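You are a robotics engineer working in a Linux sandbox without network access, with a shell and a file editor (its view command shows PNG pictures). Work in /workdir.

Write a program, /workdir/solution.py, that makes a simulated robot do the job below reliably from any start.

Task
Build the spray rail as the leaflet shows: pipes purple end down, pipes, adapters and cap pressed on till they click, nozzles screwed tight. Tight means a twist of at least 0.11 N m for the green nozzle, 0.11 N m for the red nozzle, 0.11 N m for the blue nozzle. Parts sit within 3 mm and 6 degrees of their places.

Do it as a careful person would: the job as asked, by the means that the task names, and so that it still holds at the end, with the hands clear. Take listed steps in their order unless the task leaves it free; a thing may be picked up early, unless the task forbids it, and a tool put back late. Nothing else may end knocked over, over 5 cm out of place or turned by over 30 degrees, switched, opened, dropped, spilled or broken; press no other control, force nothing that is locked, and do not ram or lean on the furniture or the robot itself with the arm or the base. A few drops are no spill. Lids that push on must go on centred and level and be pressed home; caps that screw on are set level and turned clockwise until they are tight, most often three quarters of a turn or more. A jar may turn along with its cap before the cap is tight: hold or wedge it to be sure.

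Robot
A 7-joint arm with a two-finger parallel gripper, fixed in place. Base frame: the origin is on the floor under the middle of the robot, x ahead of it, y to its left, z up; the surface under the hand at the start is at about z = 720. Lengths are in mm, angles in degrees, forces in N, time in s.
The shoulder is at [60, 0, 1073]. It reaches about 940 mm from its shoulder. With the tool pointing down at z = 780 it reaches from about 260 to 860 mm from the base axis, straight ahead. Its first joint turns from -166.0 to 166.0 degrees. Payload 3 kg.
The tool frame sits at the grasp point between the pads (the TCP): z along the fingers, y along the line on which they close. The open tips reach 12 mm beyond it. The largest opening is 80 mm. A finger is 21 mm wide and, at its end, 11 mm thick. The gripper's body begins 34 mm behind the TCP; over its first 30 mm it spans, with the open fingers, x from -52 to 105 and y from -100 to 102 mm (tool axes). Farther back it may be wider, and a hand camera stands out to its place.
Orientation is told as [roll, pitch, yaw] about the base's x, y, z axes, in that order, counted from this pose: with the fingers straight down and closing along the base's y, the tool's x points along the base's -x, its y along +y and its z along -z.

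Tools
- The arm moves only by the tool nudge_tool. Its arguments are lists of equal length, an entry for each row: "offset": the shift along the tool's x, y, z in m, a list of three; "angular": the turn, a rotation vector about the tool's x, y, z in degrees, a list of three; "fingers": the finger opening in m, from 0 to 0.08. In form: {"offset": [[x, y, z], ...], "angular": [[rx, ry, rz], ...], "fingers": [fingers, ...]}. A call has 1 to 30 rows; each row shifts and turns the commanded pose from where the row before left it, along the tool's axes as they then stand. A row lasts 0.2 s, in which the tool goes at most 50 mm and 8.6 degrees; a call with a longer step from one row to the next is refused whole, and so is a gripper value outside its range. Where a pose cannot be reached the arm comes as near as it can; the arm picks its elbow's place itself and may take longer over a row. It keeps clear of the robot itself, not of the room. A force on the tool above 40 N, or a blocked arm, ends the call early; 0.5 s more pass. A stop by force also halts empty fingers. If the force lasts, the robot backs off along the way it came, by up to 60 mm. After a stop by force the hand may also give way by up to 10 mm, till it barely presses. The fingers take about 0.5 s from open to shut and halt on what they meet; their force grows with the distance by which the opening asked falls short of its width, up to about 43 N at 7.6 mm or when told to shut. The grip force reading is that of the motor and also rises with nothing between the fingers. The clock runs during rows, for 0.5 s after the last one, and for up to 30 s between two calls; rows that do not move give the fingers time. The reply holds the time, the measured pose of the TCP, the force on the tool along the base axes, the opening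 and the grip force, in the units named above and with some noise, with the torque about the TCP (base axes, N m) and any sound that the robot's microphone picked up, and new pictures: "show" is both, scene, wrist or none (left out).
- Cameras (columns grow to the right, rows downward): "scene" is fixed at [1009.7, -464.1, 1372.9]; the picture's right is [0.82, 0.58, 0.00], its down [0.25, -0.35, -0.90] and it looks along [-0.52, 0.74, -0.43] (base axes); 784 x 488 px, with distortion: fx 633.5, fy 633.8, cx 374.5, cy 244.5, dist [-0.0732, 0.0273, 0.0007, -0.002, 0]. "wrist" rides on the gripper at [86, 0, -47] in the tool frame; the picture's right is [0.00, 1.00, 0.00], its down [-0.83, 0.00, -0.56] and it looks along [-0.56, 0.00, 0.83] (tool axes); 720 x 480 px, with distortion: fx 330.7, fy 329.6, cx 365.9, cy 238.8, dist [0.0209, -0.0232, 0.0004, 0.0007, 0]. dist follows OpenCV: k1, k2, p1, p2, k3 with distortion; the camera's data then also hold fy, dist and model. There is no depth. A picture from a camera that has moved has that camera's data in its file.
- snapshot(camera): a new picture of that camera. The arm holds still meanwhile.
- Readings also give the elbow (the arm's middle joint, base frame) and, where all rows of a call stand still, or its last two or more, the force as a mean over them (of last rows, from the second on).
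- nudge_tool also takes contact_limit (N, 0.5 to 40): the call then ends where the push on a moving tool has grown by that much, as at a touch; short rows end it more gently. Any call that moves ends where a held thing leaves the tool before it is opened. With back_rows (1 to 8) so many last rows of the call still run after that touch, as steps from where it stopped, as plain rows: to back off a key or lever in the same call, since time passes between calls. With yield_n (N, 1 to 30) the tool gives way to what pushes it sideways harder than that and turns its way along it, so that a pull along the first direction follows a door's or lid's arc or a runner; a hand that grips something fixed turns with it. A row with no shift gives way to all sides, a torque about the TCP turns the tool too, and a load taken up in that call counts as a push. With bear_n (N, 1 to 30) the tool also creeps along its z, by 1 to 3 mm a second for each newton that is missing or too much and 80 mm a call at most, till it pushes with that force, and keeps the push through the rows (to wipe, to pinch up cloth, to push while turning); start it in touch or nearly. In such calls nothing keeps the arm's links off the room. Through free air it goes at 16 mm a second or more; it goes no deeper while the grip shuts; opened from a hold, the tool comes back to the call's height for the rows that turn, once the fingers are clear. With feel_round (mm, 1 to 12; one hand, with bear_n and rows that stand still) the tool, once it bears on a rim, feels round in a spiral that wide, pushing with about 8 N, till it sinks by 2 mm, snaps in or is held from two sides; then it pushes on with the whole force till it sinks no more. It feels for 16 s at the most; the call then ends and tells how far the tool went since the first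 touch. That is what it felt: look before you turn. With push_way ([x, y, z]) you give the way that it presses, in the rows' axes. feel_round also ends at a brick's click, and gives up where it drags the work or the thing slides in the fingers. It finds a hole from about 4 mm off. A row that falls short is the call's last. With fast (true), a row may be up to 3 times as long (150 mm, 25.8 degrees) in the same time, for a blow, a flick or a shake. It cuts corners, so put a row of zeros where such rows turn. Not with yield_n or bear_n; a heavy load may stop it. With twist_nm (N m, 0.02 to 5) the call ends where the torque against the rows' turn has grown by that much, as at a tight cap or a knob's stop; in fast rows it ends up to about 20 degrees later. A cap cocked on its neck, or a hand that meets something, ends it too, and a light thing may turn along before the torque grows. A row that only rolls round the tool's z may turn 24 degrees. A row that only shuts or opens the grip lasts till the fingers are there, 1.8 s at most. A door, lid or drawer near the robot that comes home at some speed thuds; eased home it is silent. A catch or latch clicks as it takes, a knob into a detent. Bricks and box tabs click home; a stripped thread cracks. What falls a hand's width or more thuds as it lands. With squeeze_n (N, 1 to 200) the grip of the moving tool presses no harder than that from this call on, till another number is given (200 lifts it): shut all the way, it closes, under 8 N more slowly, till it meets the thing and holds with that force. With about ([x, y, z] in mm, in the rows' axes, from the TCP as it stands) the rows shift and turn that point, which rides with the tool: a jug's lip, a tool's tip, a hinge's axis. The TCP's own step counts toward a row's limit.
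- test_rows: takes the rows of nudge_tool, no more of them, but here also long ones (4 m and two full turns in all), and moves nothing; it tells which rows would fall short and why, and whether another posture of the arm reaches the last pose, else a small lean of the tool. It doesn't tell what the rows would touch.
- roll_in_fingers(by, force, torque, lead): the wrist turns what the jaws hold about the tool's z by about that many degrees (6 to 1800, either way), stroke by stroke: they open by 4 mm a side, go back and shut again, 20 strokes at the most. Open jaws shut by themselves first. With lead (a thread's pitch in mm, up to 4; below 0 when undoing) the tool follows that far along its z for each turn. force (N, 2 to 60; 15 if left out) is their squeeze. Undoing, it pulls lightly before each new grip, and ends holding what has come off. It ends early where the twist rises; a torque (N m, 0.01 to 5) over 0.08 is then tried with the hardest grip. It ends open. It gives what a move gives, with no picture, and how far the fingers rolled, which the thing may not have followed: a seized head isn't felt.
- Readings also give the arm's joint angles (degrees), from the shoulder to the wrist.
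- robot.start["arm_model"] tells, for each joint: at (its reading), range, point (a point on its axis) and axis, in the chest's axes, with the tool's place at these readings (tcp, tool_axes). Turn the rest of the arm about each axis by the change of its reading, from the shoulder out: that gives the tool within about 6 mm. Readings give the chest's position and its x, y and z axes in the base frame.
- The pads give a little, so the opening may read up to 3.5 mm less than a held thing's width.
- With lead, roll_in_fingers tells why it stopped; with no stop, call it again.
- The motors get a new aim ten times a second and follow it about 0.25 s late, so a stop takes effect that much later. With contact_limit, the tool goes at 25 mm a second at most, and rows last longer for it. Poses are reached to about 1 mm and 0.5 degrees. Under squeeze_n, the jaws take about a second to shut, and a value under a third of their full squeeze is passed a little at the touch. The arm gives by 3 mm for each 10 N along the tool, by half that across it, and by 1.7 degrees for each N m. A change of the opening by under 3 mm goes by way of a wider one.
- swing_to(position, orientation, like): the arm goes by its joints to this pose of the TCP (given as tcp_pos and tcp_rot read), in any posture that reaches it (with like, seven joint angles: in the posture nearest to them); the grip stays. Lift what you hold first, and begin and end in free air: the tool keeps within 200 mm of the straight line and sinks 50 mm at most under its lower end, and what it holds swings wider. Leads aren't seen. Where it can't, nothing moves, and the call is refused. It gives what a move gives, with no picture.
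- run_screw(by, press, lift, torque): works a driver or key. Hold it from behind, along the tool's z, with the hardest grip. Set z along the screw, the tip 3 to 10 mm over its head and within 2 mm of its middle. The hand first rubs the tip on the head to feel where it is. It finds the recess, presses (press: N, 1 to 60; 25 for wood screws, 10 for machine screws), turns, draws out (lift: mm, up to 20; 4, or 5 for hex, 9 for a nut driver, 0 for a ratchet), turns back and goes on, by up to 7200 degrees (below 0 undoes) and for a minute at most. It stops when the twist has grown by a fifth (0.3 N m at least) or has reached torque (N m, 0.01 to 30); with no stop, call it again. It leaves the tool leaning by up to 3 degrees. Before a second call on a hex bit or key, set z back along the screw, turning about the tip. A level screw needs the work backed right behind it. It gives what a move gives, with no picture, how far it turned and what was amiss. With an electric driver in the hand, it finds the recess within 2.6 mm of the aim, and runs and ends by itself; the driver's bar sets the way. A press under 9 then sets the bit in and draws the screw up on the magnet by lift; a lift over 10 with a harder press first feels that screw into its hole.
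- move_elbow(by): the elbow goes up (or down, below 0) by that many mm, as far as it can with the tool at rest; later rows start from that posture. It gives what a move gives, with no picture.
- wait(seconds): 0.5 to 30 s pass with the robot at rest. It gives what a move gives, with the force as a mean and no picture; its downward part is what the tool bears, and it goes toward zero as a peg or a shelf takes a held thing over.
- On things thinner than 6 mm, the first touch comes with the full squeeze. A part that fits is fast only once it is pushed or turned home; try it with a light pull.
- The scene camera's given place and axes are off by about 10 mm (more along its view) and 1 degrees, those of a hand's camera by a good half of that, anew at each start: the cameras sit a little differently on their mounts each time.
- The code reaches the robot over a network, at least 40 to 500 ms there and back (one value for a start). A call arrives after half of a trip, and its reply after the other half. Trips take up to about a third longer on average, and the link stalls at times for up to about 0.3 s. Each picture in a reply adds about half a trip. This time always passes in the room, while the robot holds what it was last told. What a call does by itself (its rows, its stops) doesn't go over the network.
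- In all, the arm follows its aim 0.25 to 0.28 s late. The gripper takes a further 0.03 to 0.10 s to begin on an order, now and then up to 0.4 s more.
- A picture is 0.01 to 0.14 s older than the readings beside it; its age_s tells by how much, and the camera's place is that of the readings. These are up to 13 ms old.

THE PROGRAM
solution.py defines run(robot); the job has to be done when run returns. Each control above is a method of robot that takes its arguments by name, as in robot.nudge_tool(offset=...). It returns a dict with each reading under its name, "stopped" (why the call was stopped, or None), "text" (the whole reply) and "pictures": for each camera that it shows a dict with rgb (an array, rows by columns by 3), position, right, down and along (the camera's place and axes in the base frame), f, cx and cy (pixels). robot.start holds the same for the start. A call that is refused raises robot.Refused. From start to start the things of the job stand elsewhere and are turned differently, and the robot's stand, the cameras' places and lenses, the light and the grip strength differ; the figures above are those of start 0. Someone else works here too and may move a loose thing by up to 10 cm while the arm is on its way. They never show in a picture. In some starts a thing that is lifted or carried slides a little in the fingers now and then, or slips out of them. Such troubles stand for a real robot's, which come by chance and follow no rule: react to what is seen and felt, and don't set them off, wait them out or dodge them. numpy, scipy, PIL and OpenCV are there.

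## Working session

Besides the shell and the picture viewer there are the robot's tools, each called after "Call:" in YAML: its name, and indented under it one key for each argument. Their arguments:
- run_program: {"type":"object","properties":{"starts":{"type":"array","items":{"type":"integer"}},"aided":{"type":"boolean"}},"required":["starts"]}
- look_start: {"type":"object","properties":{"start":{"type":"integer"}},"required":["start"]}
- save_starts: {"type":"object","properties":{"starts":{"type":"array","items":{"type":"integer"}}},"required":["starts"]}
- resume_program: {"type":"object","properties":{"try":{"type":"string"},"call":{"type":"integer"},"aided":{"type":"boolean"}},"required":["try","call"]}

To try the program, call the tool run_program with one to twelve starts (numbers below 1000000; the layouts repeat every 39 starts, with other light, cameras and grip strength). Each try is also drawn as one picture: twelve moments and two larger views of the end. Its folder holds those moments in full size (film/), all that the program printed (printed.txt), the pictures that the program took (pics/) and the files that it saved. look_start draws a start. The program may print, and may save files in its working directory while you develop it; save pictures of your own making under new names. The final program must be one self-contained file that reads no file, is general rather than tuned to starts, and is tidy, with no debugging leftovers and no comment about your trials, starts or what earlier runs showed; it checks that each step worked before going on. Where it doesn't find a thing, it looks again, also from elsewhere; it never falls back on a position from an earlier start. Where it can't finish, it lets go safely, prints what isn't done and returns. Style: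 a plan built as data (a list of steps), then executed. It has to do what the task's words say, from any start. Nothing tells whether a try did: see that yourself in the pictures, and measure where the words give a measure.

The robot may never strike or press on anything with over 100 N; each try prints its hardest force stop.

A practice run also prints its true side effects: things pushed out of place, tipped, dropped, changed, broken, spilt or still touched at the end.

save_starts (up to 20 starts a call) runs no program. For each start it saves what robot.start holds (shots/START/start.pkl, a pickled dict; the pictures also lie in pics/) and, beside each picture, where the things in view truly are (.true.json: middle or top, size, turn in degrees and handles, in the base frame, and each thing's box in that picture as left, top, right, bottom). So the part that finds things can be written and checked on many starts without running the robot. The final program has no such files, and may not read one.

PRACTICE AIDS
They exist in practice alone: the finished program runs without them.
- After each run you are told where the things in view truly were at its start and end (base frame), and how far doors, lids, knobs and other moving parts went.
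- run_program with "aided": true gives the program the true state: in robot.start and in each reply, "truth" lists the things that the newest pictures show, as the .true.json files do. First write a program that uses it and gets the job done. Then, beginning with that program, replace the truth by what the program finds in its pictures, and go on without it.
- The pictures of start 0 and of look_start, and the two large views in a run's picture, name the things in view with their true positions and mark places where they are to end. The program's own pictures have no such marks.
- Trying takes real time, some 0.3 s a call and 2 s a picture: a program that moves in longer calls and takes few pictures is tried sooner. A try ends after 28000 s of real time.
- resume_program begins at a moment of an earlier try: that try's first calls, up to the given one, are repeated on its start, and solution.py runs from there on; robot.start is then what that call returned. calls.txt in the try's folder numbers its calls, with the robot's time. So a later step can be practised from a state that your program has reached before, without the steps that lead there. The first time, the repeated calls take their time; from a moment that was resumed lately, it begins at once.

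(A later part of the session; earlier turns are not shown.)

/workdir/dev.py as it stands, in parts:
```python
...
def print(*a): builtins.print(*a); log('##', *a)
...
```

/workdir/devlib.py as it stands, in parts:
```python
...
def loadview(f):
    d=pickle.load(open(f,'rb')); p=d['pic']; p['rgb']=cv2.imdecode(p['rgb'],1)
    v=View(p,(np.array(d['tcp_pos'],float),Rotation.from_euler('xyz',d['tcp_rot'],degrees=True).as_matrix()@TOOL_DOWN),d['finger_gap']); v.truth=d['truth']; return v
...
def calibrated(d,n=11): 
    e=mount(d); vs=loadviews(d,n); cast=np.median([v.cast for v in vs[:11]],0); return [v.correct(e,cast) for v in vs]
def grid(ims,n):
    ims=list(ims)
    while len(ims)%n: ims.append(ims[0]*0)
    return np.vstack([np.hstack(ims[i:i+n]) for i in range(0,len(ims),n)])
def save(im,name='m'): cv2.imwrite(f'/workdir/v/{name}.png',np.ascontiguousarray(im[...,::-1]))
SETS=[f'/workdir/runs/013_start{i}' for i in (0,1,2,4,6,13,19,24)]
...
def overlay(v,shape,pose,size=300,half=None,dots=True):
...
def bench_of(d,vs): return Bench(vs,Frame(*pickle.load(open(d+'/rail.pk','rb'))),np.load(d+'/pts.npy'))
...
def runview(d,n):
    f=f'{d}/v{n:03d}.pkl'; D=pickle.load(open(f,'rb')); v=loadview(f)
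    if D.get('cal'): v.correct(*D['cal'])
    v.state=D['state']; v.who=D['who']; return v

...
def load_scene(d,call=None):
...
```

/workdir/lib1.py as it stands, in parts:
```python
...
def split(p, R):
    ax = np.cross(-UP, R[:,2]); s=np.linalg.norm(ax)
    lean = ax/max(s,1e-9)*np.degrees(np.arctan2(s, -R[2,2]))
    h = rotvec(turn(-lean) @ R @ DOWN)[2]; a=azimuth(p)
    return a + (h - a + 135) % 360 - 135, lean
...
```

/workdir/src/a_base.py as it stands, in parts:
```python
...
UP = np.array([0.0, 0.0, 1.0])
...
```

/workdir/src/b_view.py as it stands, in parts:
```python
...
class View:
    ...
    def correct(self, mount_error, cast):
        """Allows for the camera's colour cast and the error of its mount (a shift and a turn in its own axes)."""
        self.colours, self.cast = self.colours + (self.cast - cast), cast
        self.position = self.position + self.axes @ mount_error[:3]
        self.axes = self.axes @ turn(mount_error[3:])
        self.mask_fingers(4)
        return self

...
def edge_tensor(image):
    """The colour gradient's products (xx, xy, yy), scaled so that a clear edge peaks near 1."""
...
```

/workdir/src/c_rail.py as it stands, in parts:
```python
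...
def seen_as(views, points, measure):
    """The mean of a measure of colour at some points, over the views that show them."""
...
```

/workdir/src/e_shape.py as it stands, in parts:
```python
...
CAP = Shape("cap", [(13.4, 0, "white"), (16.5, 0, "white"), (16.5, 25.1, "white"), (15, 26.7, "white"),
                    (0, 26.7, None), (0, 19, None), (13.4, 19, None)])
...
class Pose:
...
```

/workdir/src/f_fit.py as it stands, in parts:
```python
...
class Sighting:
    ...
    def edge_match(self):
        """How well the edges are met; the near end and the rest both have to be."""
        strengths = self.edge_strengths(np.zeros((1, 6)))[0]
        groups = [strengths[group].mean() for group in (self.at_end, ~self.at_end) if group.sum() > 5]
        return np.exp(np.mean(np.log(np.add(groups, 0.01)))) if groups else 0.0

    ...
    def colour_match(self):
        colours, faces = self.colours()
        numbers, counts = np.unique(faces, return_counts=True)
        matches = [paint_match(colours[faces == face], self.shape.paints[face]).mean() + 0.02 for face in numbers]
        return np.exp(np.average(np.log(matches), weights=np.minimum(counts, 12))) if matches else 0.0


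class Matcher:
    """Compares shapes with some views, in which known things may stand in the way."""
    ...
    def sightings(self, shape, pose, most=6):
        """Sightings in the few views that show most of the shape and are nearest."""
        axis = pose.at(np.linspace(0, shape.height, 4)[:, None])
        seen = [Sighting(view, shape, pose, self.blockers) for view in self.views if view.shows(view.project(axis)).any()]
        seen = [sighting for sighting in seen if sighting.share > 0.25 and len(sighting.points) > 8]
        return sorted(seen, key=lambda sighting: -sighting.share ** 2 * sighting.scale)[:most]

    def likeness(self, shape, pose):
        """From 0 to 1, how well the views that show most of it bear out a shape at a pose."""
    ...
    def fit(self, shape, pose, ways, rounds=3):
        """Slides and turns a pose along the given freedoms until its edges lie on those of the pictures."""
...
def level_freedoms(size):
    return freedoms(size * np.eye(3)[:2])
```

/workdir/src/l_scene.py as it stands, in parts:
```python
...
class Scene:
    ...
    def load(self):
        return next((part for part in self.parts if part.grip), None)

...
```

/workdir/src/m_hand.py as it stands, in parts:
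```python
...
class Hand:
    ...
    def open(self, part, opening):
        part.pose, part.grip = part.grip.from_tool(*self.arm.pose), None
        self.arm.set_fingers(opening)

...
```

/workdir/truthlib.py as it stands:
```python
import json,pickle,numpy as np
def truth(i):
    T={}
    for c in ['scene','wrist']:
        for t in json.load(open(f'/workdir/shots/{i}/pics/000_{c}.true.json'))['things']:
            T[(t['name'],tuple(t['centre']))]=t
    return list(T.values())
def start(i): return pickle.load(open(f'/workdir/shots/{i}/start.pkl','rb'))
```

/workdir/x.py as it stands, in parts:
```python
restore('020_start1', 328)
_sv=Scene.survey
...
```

View /workdir/runs/024_start1/film.png

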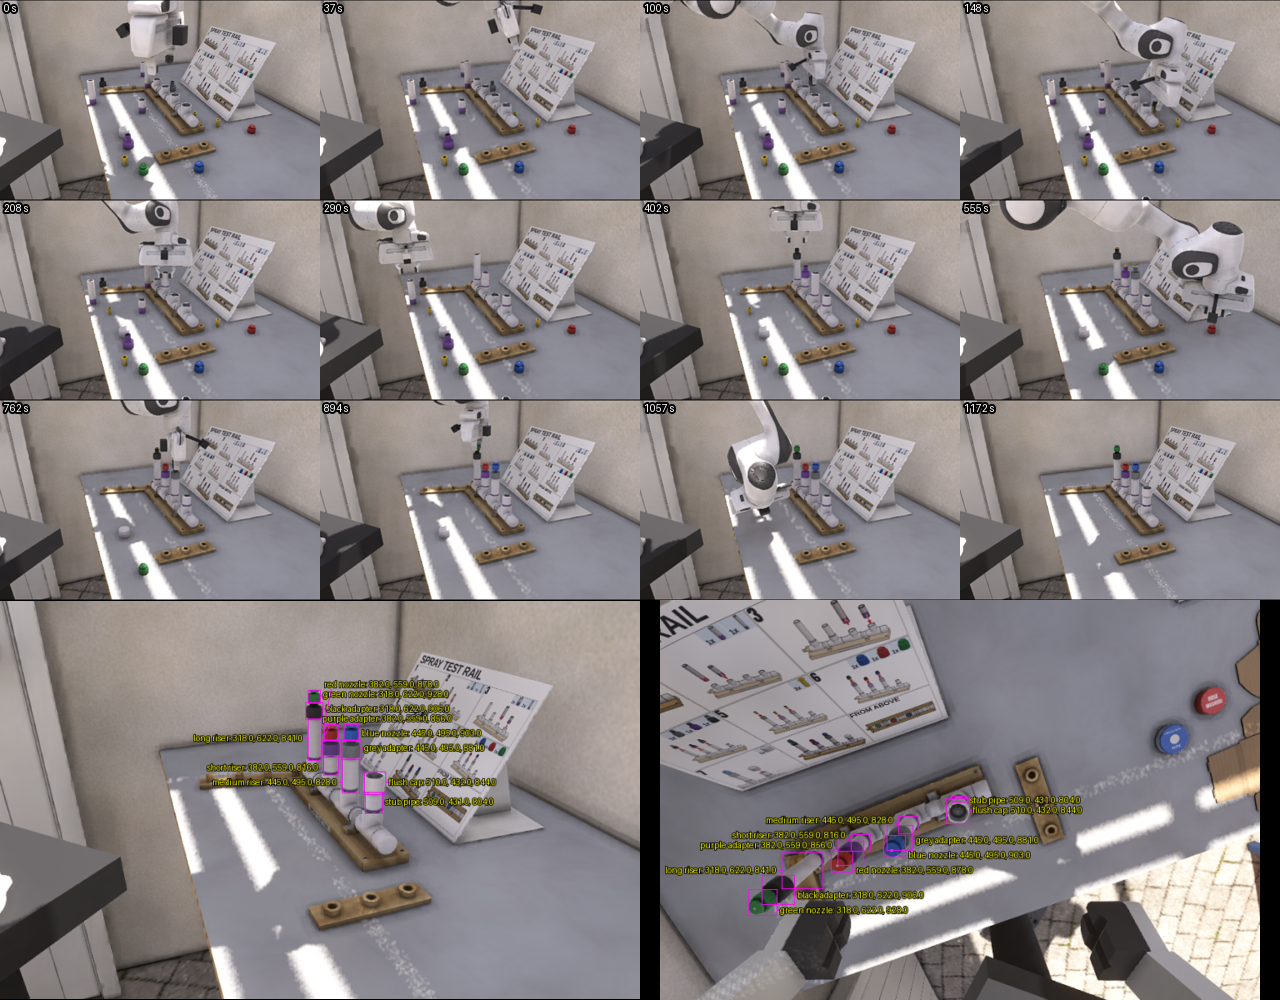

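```bash
cd /workdir && cat devlib.py src/e_shape.py src/f_fit.py; grep -m1 -A15 "SEARCH" runs/024_start1/log.txt
```

```text
import glob,pickle,time,sys,os
for _f in sorted(glob.glob('/workdir/src/*.py')): exec(compile(open(_f).read(),_f,'exec'))
from truthlib import truth as truth0, start as start0
def loadview(f):
    d=pickle.load(open(f,'rb')); p=d['pic']; p['rgb']=cv2.imdecode(p['rgb'],1)
    v=View(p,(np.array(d['tcp_pos'],float),Rotation.from_euler('xyz',d['tcp_rot'],degrees=True).as_matrix()@TOOL_DOWN),d['finger_gap']); v.truth=d['truth']; return v
def loadviews(d,n=None): return [loadview(f) for f in sorted(glob.glob(d+'/v[0-9]*.pkl'))[:n]]
def mount(d,n=11):
    f=d+'/mount.npy'
    if not os.path.exists(f): np.save(f,Matches(loadviews(d,n)).mount_error())
    return np.load(f)
def calibrated(d,n=11): 
    e=mount(d); vs=loadviews(d,n); cast=np.median([v.cast for v in vs[:11]],0); return [v.correct(e,cast) for v in vs]
def grid(ims,n):
    ims=list(ims)
    while len(ims)%n: ims.append(ims[0]*0)
    return np.vstack([np.hstack(ims[i:i+n]) for i in range(0,len(ims),n)])
def save(im,name='m'): cv2.imwrite(f'/workdir/v/{name}.png',np.ascontiguousarray(im[...,::-1]))
SETS=[f'/workdir/runs/013_start{i}' for i in (0,1,2,4,6,13,19,24)]
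np.set_printoptions(suppress=True,linewidth=200,precision=2)
def lv(f):
    d=pickle.load(open(f,'rb'))
    return View(d['pictures']['wrist'],(np.array(d['tcp_pos'],float),Rotation.from_euler('xyz',d['tcp_rot'],degrees=True).as_matrix()@TOOL_DOWN),d['finger_gap'])
def overlay(v,shape,pose,size=300,half=None,dots=True):
    c=v.project(pose.at(shape.height/2)[None])[0]
    ax,eye=pose.facing(v.position); P,T=shape.outline(eye); px=v.project(pose.foot+P@ax.T)
    if half is None: half=np.abs(px-c).max()*1.35+4 if len(px) else 50
    k=size/(2*half); M=np.array([[k,0,size/2-k*c[0]],[0,k,size/2-k*c[1]]])
    im=cv2.warpAffine(v.rgb,M,(size,size),flags=cv2.INTER_CUBIC)
    if dots:
        for q in px@M[:,:2].T+M[:,2]: cv2.circle(im,tuple((q*8).round().astype(int)),9,(0,255,255),-1,cv2.LINE_AA,3)
    return im
def shape_of(n):
    if 'screen' in n: return SCREEN
    if 'cap' in n: return CAP
    if 'adapter' in n: return adapter(n.split()[0])
    if 'nozzle' in n: return nozzle(n.split()[0])
    return pipe(dict(long=125,medium=100,short=75,stub=52)[n.split()[0]])
def bench_of(d,vs): return Bench(vs,Frame(*pickle.load(open(d+'/rail.pk','rb'))),np.load(d+'/pts.npy'))
def draw_obs(v,obs,im=None):
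    im=v.rgb.copy() if im is None else im
    for o in obs:
        h=np.array(o.half)+[o.radius,o.radius,0]
        if h.max()>1000: continue
        for a in range(3):
            b,c=[i for i in range(3) if i!=a]
            for sb in(-1,1):
                for sc in(-1,1):
                    P=np.zeros((150,3)); P[:,a]=np.linspace(-h[a],h[a],150); P[:,b]=sb*h[b]; P[:,c]=sc*h[c]
                    P=o.middle+P@o.axes.T; P=P[P[:,2]>=719.9]
                    for q in v.project(P) if len(P) else []: 
                        if abs(q).max()<2000: cv2.circle(im,tuple(q.round().astype(int)),0,(255,0,0))
    return im
def all_parts():
    ch=adapter('charcoal')
    return [Part(n,ch if p=='charcoal' else shape_of(n),p) for n,p in [('long riser','purple'),('medium riser','purple'),('short riser','purple'),('stub pipe','purple'),('purple adapter','purple'),('black adapter','charcoal'),('grey adapter','charcoal'),('red nozzle','red'),('green nozzle','green'),('blue nozzle','blue')]+[('yellow screen','yellow')]*3+[('flush cap','white')]]

def runview(d,n):
    f=f'{d}/v{n:03d}.pkl'; D=pickle.load(open(f,'rb')); v=loadview(f)
    if D.get('cal'): v.correct(*D['cal'])
    v.state=D['state']; v.who=D['who']; return v

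class FakeArm:
    def __init__(s): s.opening=80; s.position=np.array([475.,246,1034]); s.axes=TOOL_DOWN.copy()
    def can_reach(s,*a): return True
    @property
    def pose(s): return s.position,s.axes
def load_scene(d,call=None):
    d='/workdir/runs/'+d
    if call is None: call=min(int(f.split('_')[-1][:-3]) for f in glob.glob(d+'/state_*.pk'))
    S=pickle.load(open(f'{d}/state_{call}.pk','rb')); B=pickle.load(open(f'{d}/bench.pk','rb'))
    parts=kit(); sc=Scene(FakeArm(),list(parts.values())); sc.calibration=S['cal']
    b=sc.bench=Bench.__new__(Bench)
    for k,v in B.items(): setattr(b,k,[Obstacle(*o) for o in v] if isinstance(v,list) else v)
    b.rail=Frame(*B['rail'])
    for p in sc.parts:
        pose,p.fitted,p.lightness=S['parts'][p.name]; p.pose=pose and Pose(*pose)
    return sc,parts
def views_where(word,dirs):
    for d in dirs:
        for f in sorted(glob.glob(f'/workdir/runs/{d}/v[0-9]*.pkl')):
            D=pickle.load(open(f,'rb'))
            if word in D.get('who',''):
                v=runview('/workdir/runs/'+d,int(f[-7:-4])); v.tag=d+f[-9:-4]; yield v
# ---------------------------------------------------------------- the parts' shapes

class Shape:
    """A solid of revolution. Its section is a ring of (radius, height, paint of the face that begins there)."""

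    def __init__(self, kind, section):
        self.kind = kind
        self.corners = np.array([corner[:2] for corner in section], float)
        self.paints = [corner[2] for corner in section]
        self.radius, self.height = self.corners.max(0)
        solid = np.zeros((5 * int(self.height + 4), 5 * int(self.radius + 3)), np.uint8)
        cv2.fillPoly(solid, [(5 * (self.corners + [0, 2])).round().astype(np.int32)], 1)
        self.solid = cv2.erode(solid, np.ones((3, 3), np.uint8))
        self.faces = list(zip(self.corners, np.roll(self.corners, -1, 0), self.paints))
        self.lowest = -1.0
        angles, samples = np.linspace(0, 2 * np.pi, 14, endpoint=False), []
        for number, (start, end, paint) in enumerate(self.faces):
            normals = revolve(unit(end - start)[::-1] * [1, -1], angles)
            shares = np.linspace(0, 1, int(min(np.linalg.norm(end - start) / 5, 5)) + 3)[1:-1] if paint else []
            samples += [np.c_[revolve(start + s * (end - start), angles), normals, 0 * angles + number] for s in shares]
        samples = np.vstack(samples)
        self.surface, self.normals, self.face_numbers = samples[:, :3], samples[:, 3:6], samples[:, 6].astype(int)

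    def above(self, height):
        """The same shape, hidden up to this height."""
        shape = copy.copy(self)
        shape.lowest = height
        return shape

    def in_sight(self, points, eye):
        """Which of its own points the solid does not hide from the eye."""
        steps = np.geomspace(0.8, np.hypot(self.height, 2 * self.radius), 34)[:, None, None]
        along = points + steps * unit(eye - points)
        rows = (5 * (along[..., 2] + 2)).round().astype(int).clip(0, self.solid.shape[0] - 1)
        columns = (5 * np.hypot(along[..., 0], along[..., 1])).round().astype(int).clip(0, self.solid.shape[1] - 1)
        return ~self.solid[rows, columns].any(0) & (points[:, 2] > self.lowest)

    def outline(self, eye):
        """Points and directions of the rims and flanks seen from an eye in the shape's own x-z plane."""
        points, directions = [], []
        for start, end, _ in self.faces:
            if start[0] > 0:
                angles = np.linspace(0, 2 * np.pi, int(12 + 1.6 * start[0]), endpoint=False)
                points.append(revolve(start, angles))
                directions.append(revolve([1, 0], angles + np.pi / 2))
            widening, rise = end - start
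            if rise > 0:
                grazing = (start[0] + widening / rise * (eye[2] - start[1])) / max(eye[0], 1e-3)
                shares = np.linspace(0, 1, int(min(rise / 2.5, 14)) + 3)[1:-1, None]
                for angle in (np.arccos(grazing), -np.arccos(grazing)) if abs(grazing) < 1 else ():
                    points.append(revolve(start + shares * (end - start), angle))
                    directions.append(revolve(unit(end - start) + 0 * shares, angle))
        points, directions = np.vstack(points), np.vstack(directions)
        seen = self.in_sight(points, eye)
        return points[seen], directions[seen]

    def patches(self, eye):
        """Points on the painted faces that turn towards the eye, with the numbers of these faces."""
        seen = (self.normals * unit(eye - self.surface)).sum(1) > 0.15
        seen[seen] = self.in_sight(self.surface[seen], eye)
        return self.surface[seen], self.face_numbers[seen]


def revolve(corners, angles):
    radius, height, angles = np.broadcast_arrays(*np.moveaxis(np.asarray(corners, float), -1, 0), angles)
    return np.stack([radius * np.cos(angles), radius * np.sin(angles), height], -1)


def pipe(length):
    return Shape("pipe", [(10.2, 0, None), (13.35, 0, "purple"), (13.35, 24, "white"), (13.35, length, "white"),
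                          (10.2, length, "hollow")])


def adapter(paint):
    return Shape("adapter", [(13.4, 0, paint), (15.5, 0, paint), (15.5, 22.6, paint), (7.6, 25.6, paint),
                             (8.7, 42, None), (5.8, 42, "dark"), (5.8, 19, None), (13.4, 19, None)])


def nozzle(paint):
    return Shape("nozzle", [(9.3, 0, paint), (11.7, 0, paint), (11.7, 17.2, paint), (3.6, 17.2, None),
                            (3.6, 20.2, None), (8.8, 20.2, paint), (8.8, 23.4, paint), (2, 23.4, None),
                            (0, 23.4, None), (0, 12, None), (9.3, 12, None)])


SCREEN = Shape("screen", [(0, 0, "yellow"), (5.1, 0, "yellow"), (5.9, 24, "yellow"), (7.8, 24, "yellow"),
                          (7.8, 26, "yellow"), (4.2, 26, "dark"), (4.2, 2, "dark"), (0, 2, None)])
CAP = Shape("cap", [(13.4, 0, "white"), (16.5, 0, "white"), (16.5, 25.1, "white"), (15, 26.7, "white"),
                    (0, 26.7, None), (0, 19, None), (13.4, 19, None)])
SOCKET = Shape("socket", [(13.4, 0, None), (16.7, 0, None), (16.7, 4, "white"), (13.4, 4, "hollow")])


@dataclass
class Pose:
    foot: np.ndarray
    axis: np.ndarray

    def at(self, height):
        return self.foot + height * self.axis

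    def in_tool(self, position, axes):
        return Pose((self.foot - position) @ axes, self.axis @ axes)

    def from_tool(self, position, axes):
        return Pose(position + axes @ self.foot, axes @ self.axis)

    @property
    def tilt(self):
        return angle_between(self.axis, UP)

    def facing(self, eye):
        """Axes of the shape whose x-z plane holds the eye, and the eye in these axes."""
        side = unit(np.cross(self.axis, eye - self.foot + 1e-3))
        axes = np.c_[np.cross(side, self.axis), side, self.axis]
        return axes, (eye - self.foot) @ axes
# ---------------------------------------------------------------- matching shapes to pictures

HUES = {"red": (-4, 16), "green": (-140, 18), "blue": (124, 18), "purple": (57, 16), "yellow": (-80, 9)}
SHADES = {"white": (-0.15, 9), "charcoal": (-9, 0.0), "hollow": (-9, -0.2), "dark": (-9, -0.6)}


def paint_match(colours, paint):
    """From 0 to 1, how well colours (logarithms, relative to the table) suit a paint."""
    red, green, blue = np.moveaxis(colours, -1, 0)
    chroma = (red - green) + 1j * (blue - green)
    if paint in HUES:
        hue, tolerance = HUES[paint]
        miss = np.angle(chroma * np.exp(-1j * np.radians(hue)), deg=True) / tolerance
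        return np.clip((abs(chroma) - 0.08) / 0.15, 0, 1) / (1 + miss ** 4)
    low, high = SHADES[paint]
    light = (red + green + blue) / 3
    shade = np.clip(0.5 + np.minimum(light - low, high - light) / 0.3, 0, 1)
    return shade if paint in ("dark", "hollow") else shade * np.clip((0.2 - abs(chroma)) / 0.1, 0, 1)


class Sighting:
    """What a shape at a pose would show in one view."""

    def __init__(self, view, shape, pose, blockers):
        self.view, self.shape, self.pose = view, shape, pose
        self.middle = pose.at(shape.height / 2)
        sight = self.middle + np.linspace(0, 1, 25)[:, None] * (view.position - self.middle)
        self.blockers = [thing for thing in blockers if thing.distance(sight).min() < shape.height / 2 + shape.radius]
        self.axes, self.eye = pose.facing(view.position)
        local, directions = shape.outline(self.eye)
        points = pose.foot + local @ self.axes.T
        pixels, shown = self.locate(points)
        x, y = unit(view.project(points + 0.3 * directions @ self.axes.T) - pixels)[shown].T
        self.points, self.crossing = points[shown], np.c_[y * y, -2 * x * y, x * x]
        self.at_end = np.abs(local[shown, 2] - shape.height * (self.eye[2] > 0)) < 4
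        self.share = shown.sum() / max(len(shown), 1)
        self.scale = view.lens[0, 0] / np.linalg.norm(view.position - self.middle)

    def locate(self, points):
        """The pixels of some points, and which of them the view shows with nothing in the way."""
        pixels = self.view.project(points)
        shown = self.view.shows(pixels)
        sight = points + np.geomspace(3, 200, 22)[:, None, None] * unit(self.view.position - points)
        for thing in self.blockers:
            shown[shown] = thing.distance(sight[:, shown]).min(0) > 0
        return pixels, shown

    def moved(self, moves):
        """The edge points after each of these moves (a shift, and a small turn about the middle)."""
        return self.points + moves[:, None, :3] + np.cross(np.radians(moves[:, None, 3:]), self.points - self.middle)

    def edge_strengths(self, moves):
        tensor = self.view.sample(self.view.edges, self.view.project(self.moved(moves)))
        across = np.maximum((tensor * self.crossing).sum(-1), 0)
        along = np.maximum(tensor[..., 0] + tensor[..., 2] - across, 0)
        return np.maximum(np.sqrt(across) - np.sqrt(along), 0)

    def edge_match(self):
        """How well the edges are met; the near end and the rest both have to be."""
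        strengths = self.edge_strengths(np.zeros((1, 6)))[0]
        groups = [strengths[group].mean() for group in (self.at_end, ~self.at_end) if group.sum() > 5]
        return np.exp(np.mean(np.log(np.add(groups, 0.01)))) if groups else 0.0

    def colours(self):
        """The colours seen on the shape, and on which of its faces."""
        points, faces = self.shape.patches(self.eye)
        pixels, shown = self.locate(self.pose.foot + points @ self.axes.T)
        return self.view.sample(self.view.colours, pixels[shown]) if shown.any() else np.zeros((0, 3)), faces[shown]

    def colour_match(self):
        colours, faces = self.colours()
        numbers, counts = np.unique(faces, return_counts=True)
        matches = [paint_match(colours[faces == face], self.shape.paints[face]).mean() + 0.02 for face in numbers]
        return np.exp(np.average(np.log(matches), weights=np.minimum(counts, 12))) if matches else 0.0


class Matcher:
    """Compares shapes with some views, in which known things may stand in the way."""

    def __init__(self, views, blockers=()):
        self.views, self.blockers = views, blockers

    def sightings(self, shape, pose, most=6):
        """Sightings in the few views that show most of the shape and are nearest."""
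        axis = pose.at(np.linspace(0, shape.height, 4)[:, None])
        seen = [Sighting(view, shape, pose, self.blockers) for view in self.views if view.shows(view.project(axis)).any()]
        seen = [sighting for sighting in seen if sighting.share > 0.25 and len(sighting.points) > 8]
        return sorted(seen, key=lambda sighting: -sighting.share ** 2 * sighting.scale)[:most]

    def likeness(self, shape, pose):
        """From 0 to 1, how well the views that show most of it bear out a shape at a pose."""
        seen = self.sightings(shape, pose)
        if not seen:
            return 0.0
        most = max(sighting.share for sighting in seen)
        scores = sorted(s.edge_match() * s.colour_match() for s in seen if s.share > most - 0.1)
        return np.sqrt(most) * np.mean(scores[int(0.35 * len(scores)):])

    def fit(self, shape, pose, ways, rounds=3):
        """Slides and turns a pose along the given freedoms until its edges lie on those of the pictures."""
        seen, move = self.sightings(shape, pose), np.zeros(6)
        for index in range(rounds if seen else 0):
            if index == 2:
                seen, move = self.sightings(shape, pose) or seen, np.zeros(6)
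            best = seen[0]
            pixels = best.scale * np.linalg.norm(best.moved(ways) - best.points, axis=-1).mean(1)
            steps = np.ceil(np.maximum(pixels / 2.5, 1 + (len(ways) < 4)))
            while np.prod(2 * steps + 1) * len(seen) > 10000:
                steps[steps.argmax()] -= 1
            ticks = [np.linspace(-1, 1, 2 * int(count) + 1) for count in steps]
            moves = move + np.stack(np.meshgrid(*ticks), -1).reshape(-1, len(ways)) @ ways
            move = moves[np.argmax(sum(s.share ** 2 * s.scale * s.edge_strengths(moves).mean(1) for s in seen))]
            axis = turn(move[3:]) @ best.pose.axis
            pose = Pose(best.middle + move[:3] - shape.height / 2 * axis, axis)
            ways = ways * 0.7 / steps[:, None]
        return pose


def freedoms(shifts=(), turns=(), lever=np.zeros(3)):
    """The ways a pose may be wrong, each as far as it is to be searched. lever leads from the pivot to the middle."""
    turning = [[*np.cross(np.radians(vector), lever), *vector] for vector in turns]
    return np.array([[*shift, 0, 0, 0] for shift in shifts] + turning, float)


def level_freedoms(size):
    return freedoms(size * np.eye(3)[:2])


   SEARCH cpu 63 missing []
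       long riser [248.2, 672.2, 792.5] tilt 0 light -0.59
       medium riser [111.9, 447.3, 770.0] tilt 0 light -0.62
       short riser [138.7, 836.3, 757.5] tilt 0 light -0.60
       stub pipe [330.9, 459.4, 746.0] tilt 0 light -0.60
       purple adapter [396.5, 246.7, 741.0] tilt 0 light -0.79
       black adapter [29.6, 627.0, 741.0] tilt 0 light -1.21
       grey adapter [352.1, 711.4, 741.0] tilt 0 light -0.80
       flush cap [354.9, 293.6, 733.4] tilt 180 light -0.18
       red nozzle [716.5, 476.5, 731.7] tilt 0 light -1.07
       green nozzle [487.9, 166.7, 731.7] tilt 0 light -0.79
       blue nozzle [612.4, 231.2, 731.7] tilt 0 light -1.00
       first screen [431.1, 171.8, 733.0] tilt 0 light -0.71
       second screen [609.0, 468.2, 733.0] tilt 0 light -0.65
       third screen [524.0, 486.2, 733.0] tilt 0 light -1.08
   BENCH [413.9, 527.0, 793.0] -45.0 [[-560.0, 572.0], [-292.0, 432.0]] [[318.5, 622.5], [382.1, 558.8], [445.7, 495.2], [509.3, 431.5]] [-0.39 -0.4   4.46 -0.27  0.14 -0.18]
```

```bash
cd /workdir && cat truthlib.py | head -30; cat > t.py <<'E'
from devlib import *
import json
for s in range(29):
    for f in glob.glob(f'shots/{s}/pics/*.true.json'):
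        T=json.load(open(f)); T=T if isinstance(T,list) else T.get('things',T)
        for t in T:
            if t.get('tilt',0)>5 and 'leaflet' not in t['name']: print(s,t['name'],t['tilt'],t['centre'])
d='/workdir/runs/024_start1'
cal=pickle.load(open(d+'/v020.pkl','rb'))['cal']
vs=[loadview(f).correct(*cal) for f in sorted(glob.glob(d+'/v0*.pkl'))[:11]]
up=Pose(np.array([355.,293,720]),UP); dn=Pose(np.array([355.,293,746.7]),-UP)
ims=[]
for name,p in (('up',up),('dn',dn)):
    m=Matcher(vs); p=m.fit(CAP,p,level_freedoms(2)); print(name,m.likeness(CAP,p),[(round(s.share,2),round(s.edge_match(),2),round(s.colour_match(),2)) for s in m.sightings(CAP,p)])
    ims+=[overlay(s.view,CAP,p,200,dots=name=='dn') for s in m.sightings(CAP,p)]
    for n in (75,76):
        v=runview(d,n); m=Matcher([v]); q=m.fit(CAP,p,level_freedoms(2)); print('  close',m.likeness(CAP,q))
save(grid(ims,6))
E
rm -f v/m.png; python t.py
```

```text
import json,pickle,numpy as np
def truth(i):
    T={}
    for c in ['scene','wrist']:
        for t in json.load(open(f'/workdir/shots/{i}/pics/000_{c}.true.json'))['things']:
            T[(t['name'],tuple(t['centre']))]=t
    return list(T.values())
def start(i): return pickle.load(open(f'/workdir/shots/{i}/start.pkl','rb'))
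2 short riser 90 [579.0, 206.0, 733.0]
2 short riser 90 [579.0, 206.0, 733.0]
13 short riser 90 [161.0, 695.0, 733.0]
13 short riser 90 [161.0, 695.0, 733.0]
28 yellow screen 84 [527.0, 129.0, 727.0]
28 yellow screen 84 [527.0, 129.0, 727.0]
up 0.40451605685294206 [(np.float64(1.0), np.float64(0.33), np.float64(0.73)), (np.float64(1.0), np.float64(0.36), np.float64(0.89)), (np.float64(1.0), np.float64(0.49), np.float64(0.64)), (np.float64(1.0), np.float64(0.47), np.float64(0.99)), (np.float64(1.0), np.float64(0.45), np.float64(0.81)), (np.float64(1.0), np.float64(0.46), np.float64(1.01))]
  close 0.3774958394438626
  close 0.3754812261926883
dn 0.2966045551462939 [(np.float64(1.0), np.float64(0.26), np.float64(0.69)), (np.float64(1.0), np.float64(0.28), np.float64(0.88)), (np.float64(1.0), np.float64(0.39), np.float64(0.59)), (np.float64(1.0), np.float64(0.35), np.float64(0.98)), (np.float64(1.0), np.float64(0.34), np.float64(0.76)), (np.float64(0.98), np.float64(0.33), np.float64(1.01))]
  close 0.2717022257008307
  close 0.281074044288204
```

View /workdir/v/m.png

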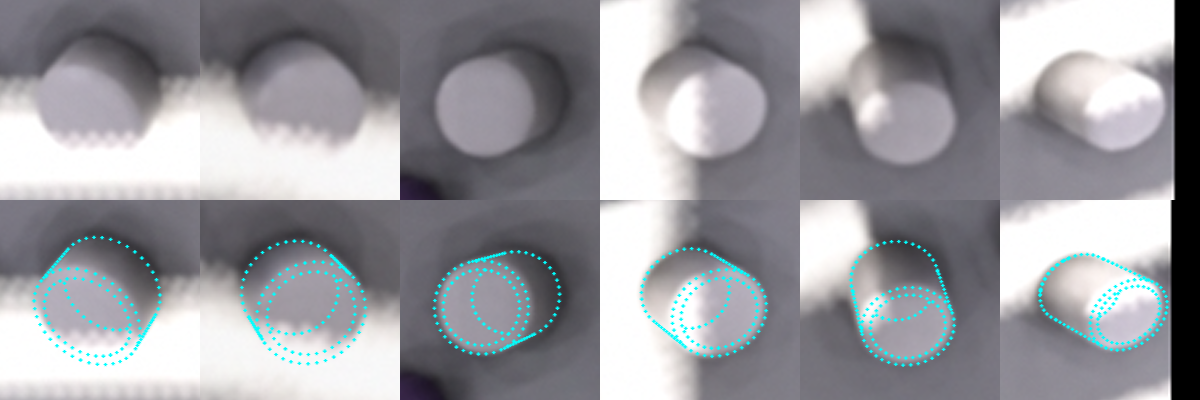

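```bash
cd /workdir && cat src/b_view.py src/c_rail.py
```

```text
# ---------------------------------------------------------------- pictures

CAMERA_MOUNT = np.array([85.8, 0.0, -47.5])
CAMERA_SLANT = 34.2


class View:
    """A picture with its camera. tool is the hand's pose and gap its opening, for a wrist picture."""

    def __init__(self, picture, tool=None, gap=80.0):
        self.rgb = picture["rgb"]
        self.position = np.array(picture["position"], float)
        left, _, right = np.linalg.svd(np.array([picture["right"], picture["down"], picture["along"]]).T)
        self.axes = left @ right
        self.lens = np.array([[picture["f"], 0, picture["cx"]],
                              [0, picture.get("fy", picture["f"]), picture["cy"]], [0, 0, 1.0]])
        self.distortion = np.array(picture.get("dist", np.zeros(5)), float)
        self.tool, self.gap = tool, gap
        self.usable = np.ones(self.rgb.shape[:2], np.uint8)
        if tool is not None:
            self.mask_fingers(14)
        smooth = cv2.GaussianBlur(self.rgb.astype(np.float32), (0, 0), 0.7)
        logs = np.log(smooth + 10)
        typical = np.median(logs[self.usable > 0], 0)
        self.colours, self.cast = logs - typical, typical - typical.mean()
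        self.edges = edge_tensor(smooth)

    def correct(self, mount_error, cast):
        """Allows for the camera's colour cast and the error of its mount (a shift and a turn in its own axes)."""
        self.colours, self.cast = self.colours + (self.cast - cast), cast
        self.position = self.position + self.axes @ mount_error[:3]
        self.axes = self.axes @ turn(mount_error[3:])
        self.mask_fingers(4)
        return self

    def mask_fingers(self, margin):
        self.usable[:] = 1
        position, axes = self.tool
        for side in (-1, 1):
            for block in FINGER_BLOCKS:
                corners = block_points(block, 100) + [0, self.gap / 2, 0]
                self.hide(position + (corners * [1, side, 1]) @ axes.T, margin)

    def hide(self, corners, margin):
        """Leaves out the part of the picture that a convex thing with these corners covers."""
        outline = cv2.convexHull(self.project(corners, limit=False).clip(-5000, 5000).round().astype(np.int32))
        cv2.fillConvexPoly(self.usable, outline, 0)
        cv2.polylines(self.usable, [outline], True, 0, 2 * margin + 1)

    def project(self, points, limit=True):
        """Pixels of base-frame points; with limit, those far outside the lens's field get a far-off pixel."""
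        local = (np.asarray(points, float) - self.position) @ self.axes
        depth = np.maximum(local[..., 2], 1e-3)
        x, y = local[..., 0] / depth, local[..., 1] / depth
        r2 = np.minimum(x * x + y * y, 2.2)
        k1, k2, p1, p2, k3 = self.distortion
        gain = 1 + r2 * (k1 + r2 * (k2 + r2 * k3))
        u = x * gain + 2 * p1 * x * y + p2 * (r2 + 2 * x * x)
        v = y * gain + p1 * (r2 + 2 * y * y) + 2 * p2 * x * y
        pixels = np.stack([u, v], -1) * np.diag(self.lens)[:2] + self.lens[:2, 2]
        if limit:
            pixels[r2 >= 2.2] = -1000
        return pixels

    def rays(self, pixels):
        """Sight lines in the camera's axes, at depth 1."""
        flat = cv2.undistortPoints(np.asarray(pixels, float).reshape(-1, 1, 2), self.lens, self.distortion)
        return np.c_[flat.reshape(-1, 2), np.ones(len(flat))]

    def on_level(self, pixels, z):
        rays = self.rays(pixels) @ self.axes.T
        return self.position + rays * (z - self.position[2]) / np.minimum(rays[:, 2:], -1e-3)

    def sample(self, image, pixels):
        grid = pixels.astype(np.float32).reshape(-1, pixels.shape[-2], 2)
        values = cv2.remap(image, grid, None, cv2.INTER_LINEAR, borderMode=cv2.BORDER_REPLICATE)
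        return values.reshape(pixels.shape[:-1] + image.shape[2:])

    def shows(self, pixels):
        rows, columns = self.usable.shape
        x, y = pixels[..., 0].round().astype(int), pixels[..., 1].round().astype(int)
        inside = (x > 1) & (x < columns - 2) & (y > 1) & (y < rows - 2)
        return inside & (self.usable[y.clip(0, rows - 1), x.clip(0, columns - 1)] > 0)


def edge_tensor(image):
    """The colour gradient's products (xx, xy, yy), scaled so that a clear edge peaks near 1."""
    light = cv2.GaussianBlur(image, (0, 0), 3) + 25
    across, down = (cv2.Sobel(image, -1, *order) / (8 * light) for order in ((1, 0), (0, 1)))
    tensor = np.stack([across * across, across * down, down * down], -1).mean(2)
    peak = cv2.dilate(np.sqrt(tensor[..., 0] + tensor[..., 2]), np.ones((5, 5)))
    return tensor / (peak[..., None] + 0.02) ** 2


def camera_pose(position, heading, tilt):
    """The tool pose that puts the hand's camera at a position, looking tilt degrees up from straight down."""
    axes = attitude(heading, CAMERA_SLANT - tilt)
    return position - axes @ CAMERA_MOUNT, axes


# A block is (x from, x to, y from, y to, z from, z to) in tool axes; a finger's y counts from its pad.
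FINGER_BLOCKS = [(-10.5, 10.5, 0, 12, -9, 12), (-10.5, 10.5, 8, 19, -17, -7), (-10.5, 10.5, 12, 27, -36, -16)]


def block_points(block, spacing):
    """Points on the faces of a block, at most this far apart."""
    low, high = np.reshape(block, (3, 2)).T
    ticks = [np.linspace(a, b, int(np.ceil((b - a) / spacing)) + 1) for a, b in zip(low, high)]
    points = np.stack(np.meshgrid(*ticks), -1).reshape(-1, 3)
    return points[((points == low) | (points == high)).any(1)]


# ---------------------------------------------------------------- finding the rail

SOCKET_OFFSETS = (-135.0, -45.0, 45.0, 135.0)
SOCKET_RIM_Z, SOCKET_FLOOR_Z, RAIL_BOARD_Z = 797.0, 778.0, 738.0


@dataclass
class Frame:
    """A place and a direction on the table. For the rail, u runs from the inlet and v away from its label."""
    middle: np.ndarray
    angle: float

    def point(self, u, v, z=TABLE_Z):
        u, v, z = (np.asarray(c, float)[..., None] for c in (u, v, z))
        return at_height(self.middle, 0) + u * level(self.angle) + v * level(self.angle + 90) + z * UP

    def local(self, points):
        offset = np.asarray(points) - self.middle
        return offset @ level(self.angle), offset @ level(self.angle + 90)

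    @property
    def axes(self):
        return turn(self.angle * UP)

    def grid(self, u_range, v_range, step, z):
        return self.point(*np.meshgrid(np.arange(*u_range, step), np.arange(*v_range, step)), z)


def woodiness(colours):
    """1 for the colour of wood or brass, 0 for grey."""
    red, green, blue = np.moveaxis(colours, -1, 0)
    return np.clip((red - blue - 0.2) / 0.2, 0, 1) * np.clip((green - blue - 0.05) / 0.1, 0, 1)


def seen_as(views, points, measure):
    """The mean of a measure of colour at some points, over the views that show them."""
    total, count = 0, 1e-3
    for view in views:
        pixels = view.project(points)
        shown = view.shows(pixels)
        total, count = total + measure(view.sample(view.colours, pixels)) * shown, count + shown
    return total / count


def mouthness(colours, step):
    """How much each place of a map with cells of this size looks like a socket's light rim round its dark mouth."""
    radius = np.hypot(*np.mgrid[-7:8, -7:8]) * step
    rim, hole = np.exp(-((radius - 15.2) / 2) ** 2), 1.0 * (radius < 10)
    contrast = cv2.filter2D(colours.mean(-1), -1, rim / rim.sum() - hole / hole.sum())
    return cv2.dilate(contrast.clip(-0.2, 0.6) / 0.6, np.ones((2, 2)))


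def find_rail(views):
    """The best place for four mouths in a row over a wooden board, and a score from 0 to 1."""
    step, extent = 3.0, (-1000, 1000)
    plane = Frame(np.zeros(3), 0.0)
    mouth = seen_as(views, plane.grid(extent, extent, step, SOCKET_RIM_Z), lambda colours: mouthness(colours, step))
    wood = cv2.blur(seen_as(views, plane.grid(extent, extent, step, RAIL_BOARD_Z), woodiness), (3, 3))
    rows, columns = np.nonzero(mouth > 0.3)
    first = plane.point(extent[0] + step * columns, extent[0] + step * rows)

    def values(image, points):
        cells = ((points[..., :2] - extent[0]) / step).round().astype(int).clip(0, len(image) - 1)
        return image[cells[..., 1], cells[..., 0]]

    best = (0.0, None)
    for angle in np.arange(-180, 180, 1.0):
        row = Frame(np.zeros(3), angle)
        middles = first - row.point(SOCKET_OFFSETS[1], 0, 0)
        distance = middles @ level(angle + 90)
        middles = middles[(distance > 300) & (np.linalg.norm(middles[:, :2], axis=1) < 950), None]
        if len(middles):
            mouths = values(mouth, middles + row.point(SOCKET_OFFSETS, 0, 0))
            strips = [values(wood, middles + row.point(np.arange(-180, 181, 30), v, 0)).mean(1) for v in (-34, 34)]
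            scores = 0.3 * mouths.mean(1) + 0.3 * mouths.min(1) + 0.4 * np.maximum(*strips)
            if scores.max() > best[0]:
                best = (scores.max(), Frame(middles[scores.argmax(), 0], angle))
    return best
```

```bash
cd /workdir && ls runs | tr '\n' ' '; cat > t.py <<'E'
from devlib import *
def rings(views, bench, radius, z):
    step = 2.0
    grid = bench.rail.grid(*bench.limits, step, z)
    y, x = np.mgrid[-11:12, -11:12] * step
    ring = np.exp(-((np.hypot(x, y) - radius) / 1.5) ** 2 + 2j * np.arctan2(y, x))
    def roundness(colours):
        xx, xy, yy = np.moveaxis(edge_tensor(100 * np.exp(colours)), -1, 0)
        return cv2.filter2D(xx - yy, -1, ring.real) + cv2.filter2D(2 * xy, -1, ring.imag)
    score = (seen_as(views, grid, roundness) / np.abs(ring).sum()).astype(np.float32)
    peaks = (score == cv2.dilate(score, np.ones((9, 9)))) & (score > 0.03)
    return grid[peaks][np.argsort(-score[peaks])], np.sort(score[peaks])[::-1]
for d in ['024_start1','024_start2','024_start4','020_start1','020_start2','020_start4']+[s.split('/')[-1] for s in SETS]:
    D='/workdir/runs/'+d; s=int(d.split('start')[1])
    if d.startswith('013'):
        vs=calibrated(D); b=bench_of(D,vs)
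    else:
        sc,_=load_scene(d); b=sc.bench; vs=[loadview(f).correct(*sc.calibration) for f in sorted(glob.glob(D+'/v0*.pkl'))[1:11]]
    t=time.time(); P,S=rings(vs,b,16,746.5)
    c=[t_ for t_ in truth0(s) if 'cap' in t_['name']]
    if not c: print(d,'no truth'); continue
    e=np.linalg.norm(P[:,:2]-c[0]['centre'][:2],axis=1); k=e.argmin()
    print(d,'rank',k,'err %.1f'%e[k],S[:7].round(2),'%.1fs'%(time.time()-t))
E
python t.py
```

```text
002_start1 004_start0 005_start0 005_start17 006_start0 007_start0 008_start0 009_start0 010_start0 011_start0 012_start0 013_start0 013_start1 013_start13 013_start19 013_start2 013_start24 013_start4 013_start6 014_start0 015_start0 016_start0 017_start0 018_start0 019_start1 019_start2 019_start4 020_start1 020_start2 020_start4 021_start1 022_start1 023_start1 024_start1 024_start2 024_start4 024_start1 rank 1 err 2.2 [0.29 0.27 0.23 0.22 0.2  0.19 0.18] 2.5s
024_start2 rank 0 err 0.8 [0.47 0.28 0.23 0.23 0.21 0.19 0.18] 2.4s
024_start4 rank 0 err 1.3 [0.42 0.31 0.23 0.21 0.21 0.2  0.2 ] 2.1s
020_start1 rank 1 err 2.3 [0.28 0.27 0.24 0.23 0.22 0.22 0.2 ] 1.7s
020_start2 rank 0 err 0.7 [0.47 0.29 0.2  0.2  0.18 0.18 0.17] 1.6s
020_start4 rank 0 err 1.4 [0.41 0.32 0.21 0.2  0.2  0.18 0.17] 1.6s
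013_start0 rank 0 err 1.9 [0.46 0.28 0.2  0.19 0.18 0.17 0.17] 2.7s
013_start1 rank 0 err 1.2 [0.29 0.28 0.23 0.21 0.2  0.19 0.18] 2.7s
013_start2 rank 0 err 0.8 [0.46 0.31 0.23 0.22 0.2  0.2  0.2 ] 1.8s
013_start4 rank 0 err 1.2 [0.45 0.3  0.21 0.2  0.19 0.18 0.18] 1.7s
013_start6 rank 0 err 1.9 [0.42 0.28 0.26 0.24 0.2  0.2  0.2 ] 2.7s
013_start13 rank 0 err 0.1 [0.42 0.3  0.24 0.23 0.2  0.19 0.19] 2.5s
013_start19 rank 0 err 1.1 [0.43 0.28 0.23 0.21 0.19 0.17 0.17] 2.8s
013_start24 rank 0 err 0.9 [0.44 0.28 0.23 0.22 0.19 0.19 0.19] 2.6s
```

```bash
cd /workdir && tail -n +821 runs/024_start1/log.txt | cut -c1-250 | head -50
```

```text
c725 t1056.5 lift<fetch<offer [277.2, 394.7, 772.3] [14.8, 49.0, -33.9] F [0.1, -0.7, 0.0] Mz 0.01 gap 32.1 J [65, 28, -16, 139, 93, 56, 6] 
c726 t1058.2 move_freely<go_over<go_to [278.2, 392.5, 845.2] [14.8, 48.8, -34.1] F [-0.2, 0.3, -0.4] Mz 0.02 gap 32.1 J [65, 14, -17, 144, 85, 53, 16] 
c727 t1063.2 move_freely<go_over<go_to [508.8, 422.3, 890.8] [0.2, -40.1, 89.7] F [0.5, 0.4, 0.1] Mz -0.07 gap 32.1 J [61, 24, -22, 121, 84, 37, -118] 
c728 t1064.3 picture<look<hover [508.5, 422.4, 890.9] [0.3, -40.1, 89.6] F [0.4, 0.6, -0.6] Mz -0.01 gap 32.1 J [61, 24, -22, 121, 84, 37, -118] 
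   snap 81
   HELD flush cap [5.9, -0.0, 21.6] [-64.3, 0.0, -76.5] cap 0.11 cap 0.09 cap 0.09 cap 0.11 TRUE [508.0, 433.0, 883.0] tilt 179 err [0.5, -1.3, 0.9]
   MATE [509.1, 433.0, 811.5] moved [-0.1, 0.6] pip 0.47
c730 t1066.9 move_freely<settle<offer [509.2, 423.3, 854.8] [-0.3, -40.4, 90.4] F [0.1, 0.4, 0.4] Mz -0.01 gap 32.1 J [60, 28, -20, 120, 89, 37, -124] 
c731 t1069.5 bear<offer<press [510.2, 422.6, 850.9] [-0.3, -40.4, 90.4] F [-2.0, -1.0, 3.9] Mz -0.02 gap 32.1 J [59, 29, -20, 119, 89, 37, -124] 
c732 t1086.3 bear<offer<press [510.1, 421.2, 851.0] [-0.3, -40.4, 89.6] F [-1.6, 1.1, 7.8] Mz 0.0 gap 32.1 J [57, 28, -18, 120, 89, 36, -124] ['the tool went since the first touch: [-0.1, -1.3, -0.1]']
## flush cap: it did not go in
c733 t1088.1 lift<recover<execute [509.4, 421.4, 872.6] [-0.4, -40.5, 90.4] F [0.1, 0.2, -0.3] Mz 0.04 gap 32.1 J [58, 26, -18, 121, 86, 36, -122] 
## flush cap: there is no place to put it down
c734 t1089.6 set_fingers<recover<execute [509.6, 421.3, 872.6] [-0.4, -40.5, 90.4] F [0.2, 0.1, 0.1] Mz 0.0 gap 44.2 J [58, 26, -18, 121, 86, 36, -122] 
c735 t1091.2 recover<execute<execute [510.4, 421.5, 912.3] [-0.4, -40.4, 90.4] F [0.1, 0.0, 0.3] Mz 0.02 gap 44.2 J [58, 20, -19, 122, 80, 36, -116] 
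c736 t1092.3 picture<look<sight_part [510.3, 421.4, 912.6] [-0.4, -40.5, 90.4] F [-0.1, -0.8, 0.0] Mz 0.01 gap 44.2 J [58, 20, -19, 122, 80, 36, -116] 
   snap 82
   ABOVE flush cap None cap 0.16 TRUE [510.0, 432.0, 844.0] tilt 180 err [-0.9, 1.0, -19.1]
c738 t1097.7 move_freely<go_over<go_to [470.2, 450.5, 973.2] [-0.3, 22.1, -36.8] F [-0.2, 0.9, -1.2] Mz 0.03 gap 80.1 J [77, 24, -39, 106, 40, 67, 56] 
c739 t1098.8 raise_elbow<go_over<go_to [470.0, 450.5, 973.0] [-0.3, 22.1, -36.6] F [1.3, -0.1, -0.5] Mz 0.0 gap 80.1 J [67, 21, -27, 107, 35, 64, 59] ['out of reach, approached as far as the arm can: row 1']
c740 t1099.9 picture<look<look_from [470.1, 450.5, 973.0] [-0.2, 22.1, -36.6] F [0.9, -0.4, -0.1] Mz -0.01 gap 80.1 J [67, 21, -27, 107, 35, 64, 59] 
   snap 83
c742 t1105.2 move_freely<go_over<go_to [504.0, 373.6, 974.2] [-0.1, 22.4, 83.4] F [-0.5, -0.3, -0.3] Mz -0.04 gap 80.1 J [60, 22, -17, 103, -8, 74, -37] 
c743 t1106.3 picture<look<look_from [503.9, 373.7, 974.3] [-0.1, 22.4, 83.3] F [0.4, -0.3, -0.3] Mz 0.0 gap 80.1 J [60, 22, -17, 103, -8, 74, -37] 
   snap 84
c745 t1111.6 move_freely<go_over<go_to [554.2, 439.0, 973.3] [0.1, 22.1, -156.7] F [-0.7, 0.4, 0.7] Mz -0.02 gap 80.1 J [43, 18, -1, 117, -16, 25, -148] 
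c746 t1112.7 picture<look<look_from [553.9, 439.2, 973.4] [0.0, 22.1, -156.9] F [0.5, 0.5, -0.1] Mz -0.01 gap 80.1 J [43, 18, -1, 117, -16, 25, -148] 
   snap 85
   SEARCH cpu 15 missing []
       flush cap [706.7, 681.4, 736.5] tilt 90 light 0.06
   PLAN flush cap cpu 1.0 None
   PLAN flush cap cpu 1.6 None
   PLAN flush cap cpu 1.6 None
   PLAN flush cap cpu 1.7 None
## flush cap: the hand has no room to take it
c748 t1134.9 set_fingers<recover<execute [554.0, 439.2, 973.4] [0.0, 22.1, -156.9] F [-0.7, -0.4, -0.3] Mz 0.0 gap 80.1 J [43, 18, -1, 117, -16, 25, -148] 
c749 t1136.5 recover<execute<execute [553.8, 439.5, 1013.7] [0.0, 22.1, -156.9] F [-0.1, -0.1, -0.8] Mz 0.01 gap 80.1 J [42, 14, 0, 115, -14, 30, -150] 
   PLAN flush cap cpu 1.1 None
   PLAN flush cap cpu 1.7 None
   PLAN flush cap cpu 1.7 None
   PLAN flush cap cpu 1.7 None
## flush cap: the hand has no room to take it
c750 t1143.5 set_fingers<recover<execute [553.7, 439.5, 1013.4] [0.0, 22.1, -156.9] F [-0.3, 0.3, -0.3] Mz 0.04 gap 80.1 J [42, 14, 0, 115, -14, 30, -150] 
c751 t1145.3 recover<execute<execute [553.8, 439.6, 1052.9] [0.0, 22.1, -156.9] F [0.4, -0.3, 0.1] Mz -0.02 gap 80.1 J [42, 11, 1, 113, -13, 35, -151] 
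   PLAN flush cap cpu 1.1 None
   PLAN flush cap cpu 1.7 None
   PLAN flush cap cpu 1.7 None
   PLAN flush cap cpu 1.7 None
## flush cap: the hand has no room to take it
c752 t1152.2 set_fingers<recover<execute [553.9, 439.6, 1052.6] [0.0, 22.1, -156.9] F [0.1, 1.0, -1.0] Mz -0.03 gap 80.1 J [42, 12, 1, 113, -13, 35, -151] 
```

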